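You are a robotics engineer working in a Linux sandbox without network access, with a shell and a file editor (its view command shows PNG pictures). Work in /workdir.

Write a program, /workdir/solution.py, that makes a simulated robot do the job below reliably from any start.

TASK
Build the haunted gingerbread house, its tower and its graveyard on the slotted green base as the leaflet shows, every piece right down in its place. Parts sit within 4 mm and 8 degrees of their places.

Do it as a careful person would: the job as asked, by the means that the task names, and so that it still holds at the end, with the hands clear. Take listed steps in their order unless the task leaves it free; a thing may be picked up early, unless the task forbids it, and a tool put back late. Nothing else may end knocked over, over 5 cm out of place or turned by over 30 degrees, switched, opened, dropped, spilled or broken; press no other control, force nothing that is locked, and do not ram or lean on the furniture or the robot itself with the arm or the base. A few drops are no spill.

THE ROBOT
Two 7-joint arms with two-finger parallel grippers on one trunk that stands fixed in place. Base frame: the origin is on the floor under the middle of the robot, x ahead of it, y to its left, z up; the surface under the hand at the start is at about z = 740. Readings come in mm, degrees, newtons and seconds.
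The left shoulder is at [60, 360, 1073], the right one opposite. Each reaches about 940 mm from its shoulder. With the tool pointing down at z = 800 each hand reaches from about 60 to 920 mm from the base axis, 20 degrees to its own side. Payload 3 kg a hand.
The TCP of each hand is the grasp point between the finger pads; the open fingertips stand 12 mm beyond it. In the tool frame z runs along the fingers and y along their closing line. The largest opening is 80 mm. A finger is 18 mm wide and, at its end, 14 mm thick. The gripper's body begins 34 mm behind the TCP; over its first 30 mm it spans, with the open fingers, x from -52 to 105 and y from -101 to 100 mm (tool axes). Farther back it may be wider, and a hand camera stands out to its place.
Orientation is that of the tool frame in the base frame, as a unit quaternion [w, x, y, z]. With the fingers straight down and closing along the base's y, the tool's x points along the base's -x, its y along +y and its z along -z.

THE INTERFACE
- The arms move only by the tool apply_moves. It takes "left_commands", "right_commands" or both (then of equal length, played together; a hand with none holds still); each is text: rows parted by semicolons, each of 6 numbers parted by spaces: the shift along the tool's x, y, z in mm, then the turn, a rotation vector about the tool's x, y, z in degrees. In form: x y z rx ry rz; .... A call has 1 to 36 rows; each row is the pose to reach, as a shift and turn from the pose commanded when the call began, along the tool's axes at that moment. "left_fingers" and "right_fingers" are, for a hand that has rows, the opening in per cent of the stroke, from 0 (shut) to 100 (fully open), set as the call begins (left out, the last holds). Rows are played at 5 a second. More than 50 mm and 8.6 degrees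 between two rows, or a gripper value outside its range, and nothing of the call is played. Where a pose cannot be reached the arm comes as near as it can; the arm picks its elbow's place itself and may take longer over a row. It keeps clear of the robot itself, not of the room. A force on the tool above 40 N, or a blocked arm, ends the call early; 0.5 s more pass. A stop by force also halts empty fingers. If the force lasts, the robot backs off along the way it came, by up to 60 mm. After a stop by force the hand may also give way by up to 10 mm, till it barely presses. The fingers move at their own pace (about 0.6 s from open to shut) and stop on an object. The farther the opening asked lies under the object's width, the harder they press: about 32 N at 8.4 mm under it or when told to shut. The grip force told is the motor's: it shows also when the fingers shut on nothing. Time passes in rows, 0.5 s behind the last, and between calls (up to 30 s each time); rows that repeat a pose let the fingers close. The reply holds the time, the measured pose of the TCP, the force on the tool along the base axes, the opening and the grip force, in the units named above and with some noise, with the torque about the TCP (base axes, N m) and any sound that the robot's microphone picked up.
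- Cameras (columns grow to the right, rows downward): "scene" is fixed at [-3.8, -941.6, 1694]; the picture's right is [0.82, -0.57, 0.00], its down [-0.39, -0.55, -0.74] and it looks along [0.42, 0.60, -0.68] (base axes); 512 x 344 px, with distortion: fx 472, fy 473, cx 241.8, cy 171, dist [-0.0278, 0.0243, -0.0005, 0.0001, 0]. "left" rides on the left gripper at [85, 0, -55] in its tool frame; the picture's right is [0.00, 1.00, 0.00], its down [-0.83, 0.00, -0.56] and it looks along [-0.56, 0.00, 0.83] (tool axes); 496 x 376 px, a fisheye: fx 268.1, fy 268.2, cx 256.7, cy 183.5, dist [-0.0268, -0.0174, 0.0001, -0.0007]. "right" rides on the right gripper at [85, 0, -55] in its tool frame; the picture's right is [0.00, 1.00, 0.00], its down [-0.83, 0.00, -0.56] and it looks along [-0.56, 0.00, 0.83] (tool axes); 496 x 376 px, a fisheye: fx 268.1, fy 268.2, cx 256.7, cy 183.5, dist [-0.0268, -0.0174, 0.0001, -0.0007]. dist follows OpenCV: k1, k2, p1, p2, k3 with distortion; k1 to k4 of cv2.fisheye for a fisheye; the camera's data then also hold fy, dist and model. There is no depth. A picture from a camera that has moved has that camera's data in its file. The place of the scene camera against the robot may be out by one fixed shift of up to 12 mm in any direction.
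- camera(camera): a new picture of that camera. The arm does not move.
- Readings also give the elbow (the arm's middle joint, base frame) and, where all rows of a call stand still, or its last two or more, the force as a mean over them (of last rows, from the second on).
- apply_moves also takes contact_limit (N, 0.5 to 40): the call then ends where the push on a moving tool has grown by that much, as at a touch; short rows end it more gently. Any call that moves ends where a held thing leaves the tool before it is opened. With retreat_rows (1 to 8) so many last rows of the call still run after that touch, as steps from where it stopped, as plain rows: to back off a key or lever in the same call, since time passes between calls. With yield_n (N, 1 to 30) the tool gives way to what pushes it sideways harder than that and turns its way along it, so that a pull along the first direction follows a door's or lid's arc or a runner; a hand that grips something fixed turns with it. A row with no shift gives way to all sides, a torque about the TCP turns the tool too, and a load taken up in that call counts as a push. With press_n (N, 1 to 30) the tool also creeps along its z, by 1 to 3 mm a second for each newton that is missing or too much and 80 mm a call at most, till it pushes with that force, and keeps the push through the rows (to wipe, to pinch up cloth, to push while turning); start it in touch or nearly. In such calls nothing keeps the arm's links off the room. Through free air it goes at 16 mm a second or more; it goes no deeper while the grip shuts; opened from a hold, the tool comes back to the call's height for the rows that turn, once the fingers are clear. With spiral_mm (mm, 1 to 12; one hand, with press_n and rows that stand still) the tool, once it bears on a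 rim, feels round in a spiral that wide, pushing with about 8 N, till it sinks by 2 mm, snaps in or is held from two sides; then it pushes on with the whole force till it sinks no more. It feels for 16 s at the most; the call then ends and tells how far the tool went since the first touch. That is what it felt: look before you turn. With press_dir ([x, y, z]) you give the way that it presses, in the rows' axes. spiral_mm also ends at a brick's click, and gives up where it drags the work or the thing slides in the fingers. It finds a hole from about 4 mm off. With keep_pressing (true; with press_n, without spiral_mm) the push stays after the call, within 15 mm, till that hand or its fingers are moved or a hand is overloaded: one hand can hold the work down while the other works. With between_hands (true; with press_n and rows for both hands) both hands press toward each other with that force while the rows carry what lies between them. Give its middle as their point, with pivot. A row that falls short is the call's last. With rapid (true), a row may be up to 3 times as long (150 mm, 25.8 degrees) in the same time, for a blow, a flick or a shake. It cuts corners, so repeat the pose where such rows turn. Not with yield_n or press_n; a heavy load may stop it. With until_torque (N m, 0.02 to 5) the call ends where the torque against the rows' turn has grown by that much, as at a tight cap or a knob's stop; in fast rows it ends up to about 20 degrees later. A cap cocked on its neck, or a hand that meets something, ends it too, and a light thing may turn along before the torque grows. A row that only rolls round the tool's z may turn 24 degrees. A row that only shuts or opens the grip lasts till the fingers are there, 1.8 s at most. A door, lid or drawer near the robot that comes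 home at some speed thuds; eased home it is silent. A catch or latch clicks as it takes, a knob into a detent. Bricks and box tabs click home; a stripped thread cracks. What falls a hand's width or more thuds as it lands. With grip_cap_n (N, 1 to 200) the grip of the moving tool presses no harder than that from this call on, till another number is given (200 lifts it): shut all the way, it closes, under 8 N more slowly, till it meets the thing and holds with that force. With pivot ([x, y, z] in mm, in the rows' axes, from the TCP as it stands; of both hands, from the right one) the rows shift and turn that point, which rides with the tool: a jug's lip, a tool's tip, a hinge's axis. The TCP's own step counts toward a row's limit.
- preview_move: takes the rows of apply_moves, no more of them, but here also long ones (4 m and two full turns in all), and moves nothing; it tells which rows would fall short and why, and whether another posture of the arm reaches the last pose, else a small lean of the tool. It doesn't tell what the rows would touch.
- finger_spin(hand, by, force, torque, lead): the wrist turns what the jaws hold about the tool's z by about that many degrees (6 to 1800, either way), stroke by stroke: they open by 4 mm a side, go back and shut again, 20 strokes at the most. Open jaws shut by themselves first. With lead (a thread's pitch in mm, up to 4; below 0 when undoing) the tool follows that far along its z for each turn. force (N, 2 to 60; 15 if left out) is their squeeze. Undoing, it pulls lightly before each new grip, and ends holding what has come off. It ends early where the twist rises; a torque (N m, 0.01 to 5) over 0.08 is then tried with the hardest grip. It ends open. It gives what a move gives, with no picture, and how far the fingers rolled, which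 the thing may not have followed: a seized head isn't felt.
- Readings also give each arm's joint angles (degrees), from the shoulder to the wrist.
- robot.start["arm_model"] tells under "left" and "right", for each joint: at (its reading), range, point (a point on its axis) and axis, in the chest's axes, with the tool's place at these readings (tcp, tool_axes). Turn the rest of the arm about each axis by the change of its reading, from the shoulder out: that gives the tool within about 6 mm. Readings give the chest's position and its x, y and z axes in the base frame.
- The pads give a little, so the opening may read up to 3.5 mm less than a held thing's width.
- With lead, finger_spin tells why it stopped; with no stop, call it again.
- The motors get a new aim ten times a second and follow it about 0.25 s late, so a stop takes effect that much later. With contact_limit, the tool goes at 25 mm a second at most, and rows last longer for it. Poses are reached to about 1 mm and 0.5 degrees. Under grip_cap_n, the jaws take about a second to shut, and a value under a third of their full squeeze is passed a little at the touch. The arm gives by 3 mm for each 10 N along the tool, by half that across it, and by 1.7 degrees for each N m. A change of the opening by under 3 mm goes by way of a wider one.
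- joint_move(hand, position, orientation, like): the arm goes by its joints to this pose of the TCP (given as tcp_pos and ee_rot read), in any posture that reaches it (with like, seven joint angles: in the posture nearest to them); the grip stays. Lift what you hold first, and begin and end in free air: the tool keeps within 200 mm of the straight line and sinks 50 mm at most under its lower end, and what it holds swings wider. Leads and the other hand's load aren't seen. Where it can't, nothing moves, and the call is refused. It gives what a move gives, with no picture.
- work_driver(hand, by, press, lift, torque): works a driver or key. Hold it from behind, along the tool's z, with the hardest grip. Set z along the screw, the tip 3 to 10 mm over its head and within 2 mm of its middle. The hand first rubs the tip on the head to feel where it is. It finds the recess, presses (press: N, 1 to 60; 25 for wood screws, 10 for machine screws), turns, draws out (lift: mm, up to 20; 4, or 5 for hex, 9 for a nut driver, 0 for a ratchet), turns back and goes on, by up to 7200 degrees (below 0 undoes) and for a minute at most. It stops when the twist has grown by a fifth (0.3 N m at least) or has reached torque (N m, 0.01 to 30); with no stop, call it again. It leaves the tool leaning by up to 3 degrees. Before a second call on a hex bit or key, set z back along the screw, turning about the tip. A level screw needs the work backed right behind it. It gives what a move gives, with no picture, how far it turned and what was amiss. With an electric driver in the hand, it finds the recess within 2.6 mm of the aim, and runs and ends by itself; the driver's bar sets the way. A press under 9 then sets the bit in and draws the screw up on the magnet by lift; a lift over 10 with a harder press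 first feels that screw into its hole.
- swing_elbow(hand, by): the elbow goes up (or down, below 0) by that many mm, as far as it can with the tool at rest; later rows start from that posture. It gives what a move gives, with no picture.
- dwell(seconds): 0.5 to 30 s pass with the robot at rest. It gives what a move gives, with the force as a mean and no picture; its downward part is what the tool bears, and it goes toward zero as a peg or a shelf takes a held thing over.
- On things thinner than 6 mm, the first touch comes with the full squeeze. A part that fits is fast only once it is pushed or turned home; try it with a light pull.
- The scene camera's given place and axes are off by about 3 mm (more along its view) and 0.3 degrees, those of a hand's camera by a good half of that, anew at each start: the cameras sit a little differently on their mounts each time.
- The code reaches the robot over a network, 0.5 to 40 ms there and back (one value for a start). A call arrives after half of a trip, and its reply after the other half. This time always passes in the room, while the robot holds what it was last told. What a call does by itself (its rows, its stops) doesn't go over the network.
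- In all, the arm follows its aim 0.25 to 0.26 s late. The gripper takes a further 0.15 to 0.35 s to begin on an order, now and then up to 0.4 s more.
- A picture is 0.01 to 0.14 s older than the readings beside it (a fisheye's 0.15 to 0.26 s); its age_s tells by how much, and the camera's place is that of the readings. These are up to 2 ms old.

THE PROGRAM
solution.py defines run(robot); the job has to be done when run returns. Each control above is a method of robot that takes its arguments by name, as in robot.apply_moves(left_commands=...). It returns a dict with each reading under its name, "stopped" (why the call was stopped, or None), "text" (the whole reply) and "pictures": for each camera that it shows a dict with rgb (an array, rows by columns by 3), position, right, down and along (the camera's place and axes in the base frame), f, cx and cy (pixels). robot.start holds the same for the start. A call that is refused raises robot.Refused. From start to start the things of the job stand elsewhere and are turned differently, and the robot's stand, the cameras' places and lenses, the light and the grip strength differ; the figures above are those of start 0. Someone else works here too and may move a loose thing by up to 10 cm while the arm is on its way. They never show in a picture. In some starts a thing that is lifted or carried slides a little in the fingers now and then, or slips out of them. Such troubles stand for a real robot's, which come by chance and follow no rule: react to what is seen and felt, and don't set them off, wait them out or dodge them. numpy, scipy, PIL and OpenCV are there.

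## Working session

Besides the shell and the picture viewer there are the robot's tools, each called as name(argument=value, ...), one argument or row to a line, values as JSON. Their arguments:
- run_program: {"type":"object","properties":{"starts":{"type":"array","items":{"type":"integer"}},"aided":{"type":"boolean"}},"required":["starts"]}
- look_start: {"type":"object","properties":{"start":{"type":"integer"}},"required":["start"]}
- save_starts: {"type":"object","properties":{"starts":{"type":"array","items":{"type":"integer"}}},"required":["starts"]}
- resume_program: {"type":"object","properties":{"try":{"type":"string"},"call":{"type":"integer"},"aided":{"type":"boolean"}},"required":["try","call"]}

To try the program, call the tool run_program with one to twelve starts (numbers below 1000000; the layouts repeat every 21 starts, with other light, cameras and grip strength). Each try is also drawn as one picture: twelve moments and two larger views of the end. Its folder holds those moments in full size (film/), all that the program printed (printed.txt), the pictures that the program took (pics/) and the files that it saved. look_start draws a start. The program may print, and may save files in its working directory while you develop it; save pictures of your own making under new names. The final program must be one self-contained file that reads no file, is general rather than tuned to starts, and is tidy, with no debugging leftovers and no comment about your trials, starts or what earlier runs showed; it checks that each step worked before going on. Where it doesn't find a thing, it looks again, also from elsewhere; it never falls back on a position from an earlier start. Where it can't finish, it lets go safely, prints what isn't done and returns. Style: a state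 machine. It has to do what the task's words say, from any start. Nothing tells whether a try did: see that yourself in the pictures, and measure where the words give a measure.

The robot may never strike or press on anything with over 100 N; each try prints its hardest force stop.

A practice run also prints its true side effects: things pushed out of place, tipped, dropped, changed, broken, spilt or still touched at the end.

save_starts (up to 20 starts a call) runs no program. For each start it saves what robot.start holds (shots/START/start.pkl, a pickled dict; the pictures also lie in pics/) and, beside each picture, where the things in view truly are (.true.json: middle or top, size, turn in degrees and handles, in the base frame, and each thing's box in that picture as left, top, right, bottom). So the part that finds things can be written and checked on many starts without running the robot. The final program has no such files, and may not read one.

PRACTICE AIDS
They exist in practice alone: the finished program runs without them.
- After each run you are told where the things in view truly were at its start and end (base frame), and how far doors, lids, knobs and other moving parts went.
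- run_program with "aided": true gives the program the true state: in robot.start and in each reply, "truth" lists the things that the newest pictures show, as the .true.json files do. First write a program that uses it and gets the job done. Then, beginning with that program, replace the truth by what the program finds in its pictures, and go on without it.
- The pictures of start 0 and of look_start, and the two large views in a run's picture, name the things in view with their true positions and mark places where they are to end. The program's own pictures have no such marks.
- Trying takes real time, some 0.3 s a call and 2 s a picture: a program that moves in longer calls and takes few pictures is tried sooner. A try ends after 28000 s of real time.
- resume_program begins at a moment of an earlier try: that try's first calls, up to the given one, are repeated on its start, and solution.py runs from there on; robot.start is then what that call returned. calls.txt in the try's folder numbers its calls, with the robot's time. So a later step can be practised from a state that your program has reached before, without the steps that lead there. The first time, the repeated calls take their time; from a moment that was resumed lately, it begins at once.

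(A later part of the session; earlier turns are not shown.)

View /workdir/dev/a.png

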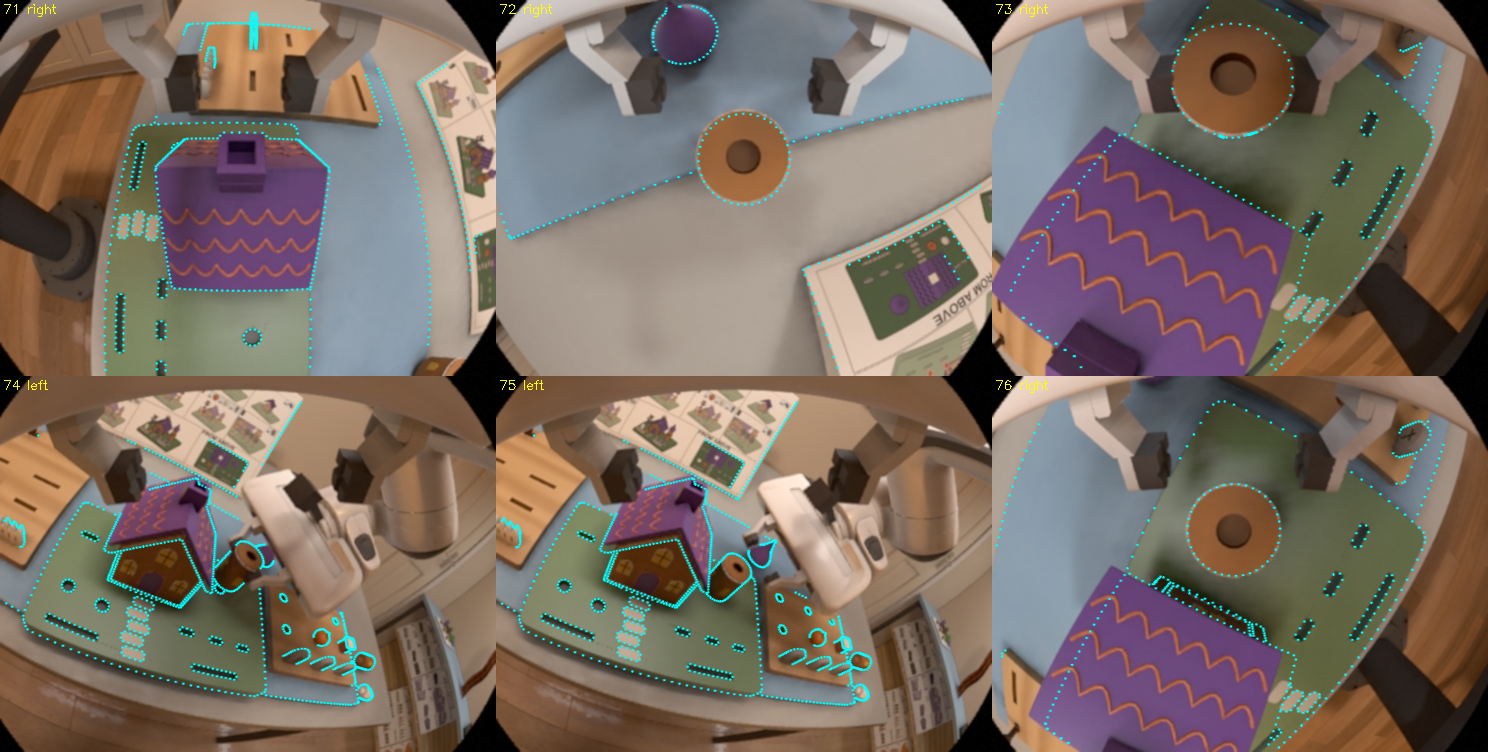

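```bash
cd /workdir/dev; wc src/*.py; cat src/10_geom.py src/20_kit.py
```

```text
   231   1204   9434 src/10_geom.py
   232   1672  11572 src/20_kit.py
   207   1572  11605 src/30_arm.py
   267   1578  13337 src/40_world.py
   304   2035  17218 src/45_plan.py
   192   1035   9781 src/50_body.py
   378   2453  20169 src/60_view.py
   283   1916  16004 src/70_search.py
   285   1844  15729 src/80_eyes.py
   365   1775  17165 src/90_builder.py
  2744  17084 142014 total
"""Builds the haunted gingerbread house on its slotted base, in the order of the leaflet.

Every part is modelled as a few convex solids. The models are fitted to the hand cameras'
pictures, grasps are chosen against them, and a state machine (class Builder) takes each part
from where it is seen to its place. Lengths are in mm, angles in degrees, poses are 4x4 matrices.
"""
from collections import Counter
from copy import deepcopy
from dataclasses import dataclass, field, replace
from enum import Enum, auto
from functools import cache, cached_property, lru_cache, partial
from itertools import product

import cv2
import numpy as np
from scipy.sparse.csgraph import dijkstra
from scipy.spatial import ConvexHull
from scipy.spatial.distance import cdist
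from scipy.spatial.transform import Rotation

# ----------------------------------------------------------------------------------------------
# Geometry
# ----------------------------------------------------------------------------------------------

UP = np.array([0.0, 0.0, 1.0])


def pose_of(place=(0, 0, 0), rotation=np.eye(3)):
    pose = np.eye(4)
    pose[:3, :3], pose[:3, 3] = rotation, place
    return pose


def shift(x=0.0, y=0.0, z=0.0):
    return pose_of((x, y, z))


def turn(x=0.0, y=0.0, z=0.0):
    """The turn by a rotation vector, as a pose."""
    return pose_of(rotation=Rotation.from_rotvec([x, y, z], degrees=True).as_matrix())


def inverse(pose):
    return np.linalg.inv(pose)


def carry(pose, points):
    """The points, given in the frame of the pose (or of each pose), in the frame outside it."""
    place = pose[:3, 3] if pose.ndim == 2 else pose[..., None, :3, 3]
    return points @ np.swapaxes(pose[..., :3, :3], -1, -2) + place


def unit(vectors):
    return vectors / np.maximum(np.linalg.norm(vectors, axis=-1, keepdims=True), 1e-9)


def dot(a, b):
    return (a * b).sum(-1)


def rotation_vector(rotation):
    return Rotation.from_matrix(rotation).as_rotvec(degrees=True)


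def angle_between(a, b):
    return np.degrees(np.arccos(np.clip(dot(unit(a), unit(b)), -1, 1)))


def yaw_of(pose):
    return np.degrees(np.arctan2(pose[1, 0], pose[0, 0]))


def apart(a, b):
    """The distance and the angle between two poses."""
    return np.linalg.norm(a[:3, 3] - b[:3, 3]), np.linalg.norm(rotation_vector(a[:3, :3].T @ b[:3, :3]))


def along_line(a, b, spacing):
    """Points spread evenly between a and b, and the length that each stands for."""
    length = np.linalg.norm(b - a)
    count = max(1, round(length / spacing))
    return a + np.outer((np.arange(count) + 0.5) / count, b - a), length / count


# A point on an edge: its direction, the normals of the two faces, and the way into the material.
EDGE = np.dtype([("at", float, 3), ("along", float, 3), ("one", float, 3), ("other", float, 3),
                 ("inward", float, 3), ("length", float), ("colour", int)])
# A point on a face.
SPOT = np.dtype([("at", float, 3), ("normal", float, 3), ("area", float), ("colour", int)])


def edge_points(a, b, one, other, inward, colour, spacing):
    points, length = along_line(a, b, spacing)
    return [(p, unit(b - a), one, other, unit(inward), length, colour) for p in points]


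class Solid:
    """A convex piece of one colour."""

    def __init__(self, corners, colour, spacing=3.5):
        hull = ConvexHull(np.array(corners, float))
        self.colour, self.corners = colour, hull.points[hull.vertices]
        self.planes = np.unique(hull.equations.round(4), axis=0)
        edges, spots = [], []
        for i, triangle in enumerate(hull.simplices):
            normal = hull.equations[i, :3]
            for k, j in enumerate(hull.neighbors[i]):
                beside = hull.equations[j, :3]
                if j > i and normal @ beside < 0.9999:
                    a, b = hull.points[np.delete(triangle, k)]
                    edges += edge_points(a, b, normal, beside, -normal - beside, colour, spacing)
            a, b, c = hull.points[triangle]
            area = np.linalg.norm(np.cross(b - a, c - a)) / 2
            count = max(1, round(area / (1.6 * spacing) ** 2))
            for n in range(count):
                u, v = np.sqrt((n + 0.5) / count), (0.5 + 0.618 * n) % 1
                spots.append((a + u * (b - a + v * (c - b)), normal, area / count, colour))
        self.edges, self.spots = np.array(edges, EDGE), np.array(spots, SPOT)

    def outside(self, points):
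        """How far the points lie outside the solid (below zero: inside)."""
        return (points @ self.planes[:, :3].T + self.planes[:, 3]).max(-1)

    def entry(self, eye, rays):
        """How far each ray from the eye runs until it enters the solid (inf if it misses)."""
        slope = rays @ self.planes[:, :3].T
        reach = -(eye @ self.planes[:, :3].T + self.planes[:, 3]) / np.where(slope == 0, 1e-12, slope)
        enter = np.where(slope < 0, reach, 0).max(1)
        return np.where(enter < np.where(slope >= 0, reach, np.inf).min(1), enter, np.inf)


def block(x, y, z, colour, spacing=3.5):
    return Solid(list(product(x, y, z)), colour, spacing)


def square(width, z, colour):
    return block((-width / 2, width / 2), (-width / 2, width / 2), z, colour)


def plate(outline, thickness, colour):
    """A flat piece with this outline in x and z."""
    return Solid([(x, y, z) for x, z in outline for y in (-thickness / 2, thickness / 2)], colour)


def circle(radius, count=20):
    angles = np.linspace(0, 2 * np.pi, count, endpoint=False)
    return radius * np.column_stack([np.cos(angles), np.sin(angles)])


def lathe(profile, colour):
    """A round piece about z with this profile of radius and height."""
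    return Solid([(x, y, z) for radius, z in profile for x, y in circle(radius)], colour)


def rectangle(width, depth):
    return np.array([(-1, -1), (1, -1), (1, 1), (-1, 1)]) * (width / 2, depth / 2)


def slab(x, y, z, rounding, colour):
    """A level board with rounded corners."""
    ring = circle(rounding, 12)
    inner = product((x[0] + rounding, x[1] - rounding), (y[0] + rounding, y[1] - rounding))
    return Solid([(u, v, w) for corner in inner for u, v in ring + corner for w in z], colour, 9)


def rim(outline, middle, colour):
    """The edge points of a level outline that has this colour around it."""
    corners = np.column_stack([outline, np.zeros(len(outline))]) + middle
    edges = []
    for a, b in zip(corners, np.roll(corners, -1, 0)):
        edges += edge_points(a, b, UP, -UP, np.cross(b - a, UP), colour, 6.0)
    return np.array(edges, EDGE)


def piping(outline, colour):
    """The points of a raised line that runs round this outline in x and z on both faces of a panel."""
    edges = []
    for side in (-1, 1):
        corners, face = np.array([(x, 4 * side, z) for x, z in outline], float), np.array([0.0, side, 0])
        for a, b in zip(corners, np.roll(corners, -1, 0)):
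            edges += edge_points(a, b, face, -face, np.cross(b - a, face) - face, colour, 4.5)
    return np.array(edges, EDGE)


class Shape:
    """Convex solids that move as one, and rims drawn on them."""

    def __init__(self, solids, rims=()):
        self.solids = solids
        self.corners = np.concatenate([s.corners for s in solids])
        self.middle = (self.corners.min(0) + self.corners.max(0)) / 2
        self.radius = np.linalg.norm(self.corners - self.middle, axis=1).max()
        edges, spots = np.concatenate([s.edges for s in solids]), np.concatenate([s.spots for s in solids])
        self.spots = spots[self.outside(spots["at"] + 0.3 * spots["normal"]) > 0]
        self.edges = np.concatenate([edges, *rims])
        self.skin = np.concatenate([self.corners, edges["at"], self.spots["at"]])

    def outside(self, points):
        return np.min([s.outside(points) for s in self.solids], axis=0)

    def entry(self, pose, eye, rays):
        """How far each ray runs until it meets the shape at this pose."""
        eye, rays = carry(inverse(pose), eye), rays @ pose[:3, :3]
        reach = np.full(len(rays), np.inf)
        near = np.linalg.norm(np.cross(rays, self.middle - eye), axis=1) < self.radius
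        if near.any():
            reach[near] = np.min([s.entry(eye, rays[near]) for s in self.solids], axis=0)
        return reach

    def outline(self, pose, eye):
        """The edge points of the shape at this pose that the eye sees against something else."""
        eye, edges = carry(inverse(pose), eye), self.edges
        sight = unit(edges["at"] - eye)
        keep = dot(sight, edges["one"]) * dot(sight, edges["other"]) < 0
        edges, sight = edges[keep], sight[keep]
        outward = np.cross(sight, edges["along"])
        edges["length"] *= np.linalg.norm(outward, axis=1)
        outward = -unit(outward) * np.sign(dot(outward, edges["inward"]))[:, None]
        flat = dot(edges["one"], edges["other"]) < -0.999
        beside, reach = unit(edges["at"] + 0.7 * outward - eye), np.linalg.norm(edges["at"] - eye, axis=1)
        keep = np.ones(len(edges), bool)
        for solid in self.solids:
            met = solid.entry(eye, beside)
            hidden = np.where(edges["colour"] == solid.colour, met < np.inf, met < reach + 1)
            keep &= np.where(flat, met > reach - 6, ~hidden)
        edges = edges[keep]
        edges["at"], edges["along"] = carry(pose, edges["at"]), edges["along"] @ pose[:3, :3].T
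        edges["inward"] = -outward[keep] @ pose[:3, :3].T
        return edges


# ----------------------------------------------------------------------------------------------
# The kit. A part's frame has z up and its origin where the part's tab or peg meets its body.
# ----------------------------------------------------------------------------------------------

PALE, BLUE, WOOD, GREEN, BISCUIT, PURPLE, ORANGE, BRICK, STONE, LIQUORICE, YELLOW, BLACK, ICING = range(13)

TABLE_Z, RACK_Z, BASE_Z = 740.0, 764.5, 768.0
PEG, PANEL, PLAY = 9.5, 7.0, 1.0


@dataclass(eq=False)
class Kind:
    """A sort of part.
    holds: places for the pads, as (middle, heading of the closing line, its slant, cost).
    peg: the length of its tab, or the sort of its peg.
    sides: in how many headings it has the same form; faces: in how many it also looks the same.
    rests: the tilts at which it can rest. marks: spots of colour that tell how it is turned."""
    name: str
    shape: Shape
    holds: list
    peg: object = None
    sides: int = 2
    faces: int = 2
    rests: tuple = (0, 90)
    marks: np.ndarray = None

    def twist(self, steps):
        return turn(z=360 * steps / self.sides)

    def seatings(self, pose):
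        """The poses that it may have in the socket for this pose: upright or, if it is a panel, leaning."""
        upright = shift(*pose[:3, 3]) @ turn(z=yaw_of(pose))
        return [upright @ turn(x=lean) for lean in ((0, -7.5, 7.5) if self.sides == 2 and self.peg else (0,))]

    def fits(self, peg):
        """Whether it can stand in the slot or hole that is made for this tab or peg."""
        if all(isinstance(length, (int, float)) for length in (peg, self.peg)):
            return peg >= self.peg
        return peg is not None and peg == self.peg


ACROSS, ALONG, ROUND = 0, 90, 24


def tab(length, colour):
    return block((-length / 2, length / 2), (-PANEL / 2, PANEL / 2), (-PEG, 0), colour)


def round_peg(colour):
    return lathe([(6.0, -PEG), (6.9, 1 - PEG), (6.9, 0)], colour)


def marks(colour, *places):
    """Spots of this colour at these (place, normal)."""
    return np.array([(place, normal, 1, colour) for place, normal in places], SPOT)


def face_holds(*places):
    """Holds across a panel's thickness at these (x, z, cost) and at their mirror images."""
    return [((side * x, 0, z), ACROSS, 0, cost) for x, z, cost in places for side in {1, -1 if x else 1}]


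def middle_holds(heading, *places):
    """Holds on a part's axis at these (z, cost)."""
    return [((0, 0, z), heading, 0, cost) for z, cost in places]


TAB_HOLDS = middle_holds(ALONG, (-11, 2))


def gable(name, tab_length):
    wall = plate([(-45, 0), (45, 0), (45, 59.5), (0, 104.5), (-45, 59.5)], PANEL, BISCUIT)
    holds = face_holds((0, 84, 0), (0, 91, 0.2), (12, 76, 0.1), (23, 65, 0.1), (34, 52, 0.3), (34, 32, 0.5))
    icing = piping([(-42, 4), (42, 4), (42, 58), (0, 100), (-42, 58)], ICING)
    return Kind(name, Shape([wall, tab(tab_length, BISCUIT)], [icing]), holds + TAB_HOLDS, tab_length)


def side_wall():
    wall = block((-30.5, 30.5), (-PANEL / 2, PANEL / 2), (0, 58), BISCUIT)
    holds = face_holds((0, 47, 0), (0, 53, 0.2), (20, 48, 0.2), (23, 53, 0.4))
    holds += middle_holds(ALONG, (47, 0.2), (53, 0.3), (32, 0.2), (12, 0.6)) + TAB_HOLDS
    icing = piping([(-27.5, 4), (27.5, 4), (27.5, 55), (-27.5, 55)], ICING)
    return Kind("side wall", Shape([wall, tab(40, BISCUIT)], [icing]), holds, 40)


def fence():
    solids = [tab(56, STONE), block((-36.5, 36.5), (-PANEL / 2, PANEL / 2), (0, 7), STONE),
              block((-36.5, 36.5), (-PANEL / 2, PANEL / 2), (14.5, 19), STONE)]
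    solids += [plate([(x - 3.5, 7), (x + 3.5, 7), (x + 3.5, 23), (x, 28.5), (x - 3.5, 23)], PANEL, STONE)
               for x in range(-33, 34, 11)]
    holds = face_holds((0, 14, 0), (0, 20, 0.2), (11, 16, 0.1), (22, 16, 0.2), (27.5, 19, 0.4))
    return Kind("fence", Shape(solids), holds + middle_holds(ALONG, (15, 0.8), (19, 0.9), (6, 1)) + TAB_HOLDS, 56)


def gravestone():
    head = [(x, 22 + z) for x, z in circle(13, 16) if z > -1] + [(-13, 0), (13, 0)]
    holds = face_holds((0, 20, 0), (0, 27, 0.1), (6, 23, 0.2), (8, 27, 0.3))
    holds += middle_holds(ALONG, (18, 0.1), (25, 0.3), (5, 0.8))
    return Kind("gravestone", Shape([plate(head, PANEL, STONE), tab(16, STONE)]), holds, 16)


def tree():
    solids = [tab(21.5, LIQUORICE), block((-12.5, 12.5), (-PANEL / 2, PANEL / 2), (0, 6), LIQUORICE),
              plate([(-5, 6), (5, 6), (4.2, 79), (0, 82), (-4.2, 79)], PANEL, LIQUORICE)]
    for side in (-1, 1):
        for a, b, radius in (((0, 32), (18, 44), 3), ((18, 44), (20, 58), 3),
                             ((0, 62), (12, 73), 2.6), ((12, 73), (13.5, 87), 2.6)):
            ends = [(side * (x + u), z + v) for x, z in (a, b) for u, v in circle(radius, 8)]
            solids.append(plate(ends, PANEL, LIQUORICE))
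    holds = face_holds((0, 68, 0), (0, 75, 0.2), (0, 58, 0.2)) + middle_holds(ALONG, (81, 0.7), (55, 0.5), (47, 0.5), (18, 0.6), (-2, 1))
    return Kind("tree", Shape(solids), holds, 21.5)


def roof():
    slopes = [plate([(0, 51), (0, 58.2), (side * 58.2, 0), (side * 51, 0)], 91.5, PURPLE) for side in (-1, 1)]
    holds = middle_holds(ACROSS, (68, 0.1), (71, 0.2)) + middle_holds(ALONG, (63, 0), (67, 0.1))
    holds += [((45, y, 9.6), ALONG, 135, 3) for y in (-33, 0, 33)]
    return Kind("roof", Shape(slopes + [square(22, (48, 72.4), PURPLE)]), holds)


def drum(name, radius, height, window_z):
    body = lathe([(radius, 0), (radius, height)], BISCUIT)
    holds = middle_holds(ACROSS, (height - 22, 0), (height - 13, 0.05), (height - 6, 0.3), (7, 0.8))

    def around(headings, *heights):
        normals = [turn(z=heading)[:3, 0] for heading in headings]
        return [(radius * normal + z * UP, normal) for normal in normals for z in heights]

    across = [heading + 57 * aside / radius for heading in range(0, 360, 90) for aside in range(-4, 5, 2)]
    windows, ring = around(across, window_z - 5, window_z + 4), around(range(0, 360, 9), height - 1.3)
    looks = np.concatenate([marks(YELLOW, *windows), marks(ICING, *ring)])
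    return Kind(name, Shape([body, round_peg(BISCUIT)]), holds, "round", ROUND, 4, (0, 90, 180), looks)


def spire():
    solids = [lathe([(20.3, 0), (21.2, 5), (19.3, 11), (15, 18), (9.2, 26)], PURPLE),
              lathe([(9.2, 26), (0.8, 48.4)], PURPLE), round_peg(PURPLE)]
    return Kind("spire", Shape(solids), middle_holds(ACROSS, (7, 0), (11, 0.1), (1, 0.8)), "round", ROUND, ROUND, (0, 31, 116))


def chimney():
    cap = [(x, y, z) for width, z in ((21.6, 19.7), (21.6, 23), (19.6, 24.5)) for x, y in rectangle(width, width)]
    solids = [square(12, (-PEG, 0), BRICK), square(18, (0, 19.7), BRICK), Solid(cap, PALE)]
    return Kind("chimney", Shape(solids), middle_holds(ACROSS, (17, 0), (22, 0.1), (0, 0.8)), "square", 4, 4, (0, 84, 180))


def pumpkin():
    solids = [lathe([(8, 0), (12.7, 4), (14.3, 9), (14.2, 13), (12.4, 18), (7, 21)], ORANGE), round_peg(ORANGE),
              square(3.4, (20.5, 27), ORANGE)]
    holds = middle_holds(ACROSS, (12, 0), (15, 0.2), (6, 0.8))
    return Kind("pumpkin", Shape(solids), holds, "round", ROUND, ROUND, (0, 58, 145), marks(BLACK, ((0, 0, 23), UP)))


def ghost():
    body = lathe([(14.4, 0), (13.2, 12), (11.7, 22), (9.8, 29), (7.4, 34), (4.4, 37), (1, 38.8)], PALE)
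    holds = middle_holds(ACROSS, (13, 0), (19, 0.1), (24, 0.4), (4, 0.8))
    face = marks(BLACK, ((-4.3, -10.1, 27.3), (-0.4, -0.9, 0.2)), ((4.3, -10.1, 27.3), (0.4, -0.9, 0.2)),
                 ((0, -12.2, 20.3), (0, -1, 0.1)))
    return Kind("ghost", Shape([body, round_peg(PALE)]), holds, "round", ROUND, 1, (0, 98), face)


KINDS = {kind.name: kind for kind in (
    side_wall(), gable("window gable", 70), gable("door gable", 50), roof(), drum("wide drum", 20, 52, 22),
    drum("slim drum", 16, 40, 19), spire(), chimney(), pumpkin(), ghost(), tree(), gravestone(), fence())}


@dataclass(eq=False)
class Place:
    """Where a part may be put: its pose on the base, on the bench or on the part named. The leaflet's
    places have the number of their step and, once it is there, their part. Where there is no
    socket, the part just lies."""
    step: int
    kind: str
    pose: np.ndarray
    on: str = "base"
    socket: bool = True
    part: object = None


def leaflet_places():
    return [Place(2, "side wall", shift(16.5, 30) @ turn(z=90)), Place(2, "side wall", shift(-66.5, 30) @ turn(z=90)),
            Place(2, "window gable", shift(-25, 65)), Place(3, "door gable", shift(-25, -5)),
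            Place(4, "roof", shift(-25, 30, 53.2)),
            Place(5, "wide drum", shift(72, 42)), Place(5, "slim drum", shift(z=52), "wide drum"),
            Place(6, "spire", shift(z=40), "slim drum"), Place(6, "chimney", shift(z=72.6), "roof"),
            Place(7, "pumpkin", shift(-66, -40)), Place(7, "ghost", shift(-108, -34)),
            Place(7, "tree", shift(-110, 40)),
            Place(8, "gravestone", shift(32, -36)), Place(8, "gravestone", shift(70, -36)),
            Place(8, "gravestone", shift(108, -36)),
            Place(9, "fence", shift(-90, -76)), Place(9, "fence", shift(70, -76))]


def base_shape():
    """The green base, with its origin in the middle of its top."""
    slots = [(-25, 65, 70, PANEL), (-25, -5, 50, PANEL), (-66.5, 30, PANEL, 40), (16.5, 30, PANEL, 40),
             (-110, 40, 22, PANEL), (32, -36, 16, PANEL), (70, -36, 16, PANEL), (108, -36, 16, PANEL),
             (-90, -76, 56, PANEL), (70, -76, 56, PANEL)]
    rims = [rim(rectangle(w + PLAY, d + PLAY), (x, y, 0), GREEN) for x, y, w, d in slots]
    rims += [rim(circle(7.7, 12), (x, y, 0), GREEN) for x, y in ((72, 42), (-108, -34), (-66, -40))]
    rims += [rim(rectangle(23.1, 10.6), (-25 + 2 * (-1) ** n, -20 - 15 * n, 0.6), GREEN) for n in range(5)]
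    return Shape([slab((-142, 142), (-92, 92), (-16, 0), 8, GREEN)], rims)


# The bench is the mat with its two racks; its origin is the mat's middle, level with the racks' tops.
RACK_SLOTS = [("window gable", -215, 100), ("tree", -320, 100), ("door gable", -215, 10), ("side wall", -320, 10),
              ("side wall", -215, -45), ("fence", -320, -45), ("fence", -215, -100),
              ("gravestone", 195, -112), ("gravestone", 253, -112), ("gravestone", 311, -112)]
RACK_HOLES = [("wide drum", 195, 0), ("slim drum", 265, 0), ("spire", 335, 0), ("pumpkin", 195, -60), ("ghost", 265, -60),
              ("chimney", 335, -60)]


def bench_shape():
    slabs = [slab((-387, 387), (-162, 162), (-24.5, -12.5), 5, BLUE),
             slab((-365, -164), (-122, 122), (-12.5, 0), 6, WOOD), slab((165, 365), (-130, 30), (-12.5, 0), 6, WOOD)]
    return Shape(slabs, [rim(rectangle(13, 13) if name == "chimney" else circle(7.7, 12), (x, y, 0), WOOD)
                         for name, x, y in RACK_HOLES])


def leaflet_shape():
    """The leaning sheet and its green view from above, with the origin in the middle of its foot."""
    lean = shift(z=2) @ turn(x=-28.5)
    boxes = ((((-210, 210), (0, 3), (0, 299)), PALE), (((73, 179), (-1.5, 0), (12, 80)), GREEN),
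             (((95, 137), (-2, -1.5), (41, 74)), PURPLE))
    return Shape([Solid(carry(lean, np.array(list(product(*box)), float)), colour, 9) for box, colour in boxes])


BASE, BENCH, LEAFLET = base_shape(), bench_shape(), leaflet_shape()
PATH = Shape([block((-39, -11), (-86, -14), (0, 0.6), PALE, 100)])
# The part of the table that is searched, and the drop before it, in the bench's frame.
TABLE_TOP, BRINK = block((-560, 560), (-205, 260), (-200, 200), PALE, 900), Shape([block((-1500, 1500), (-1500, -205), (-26, -25), PALE, 900)])
```

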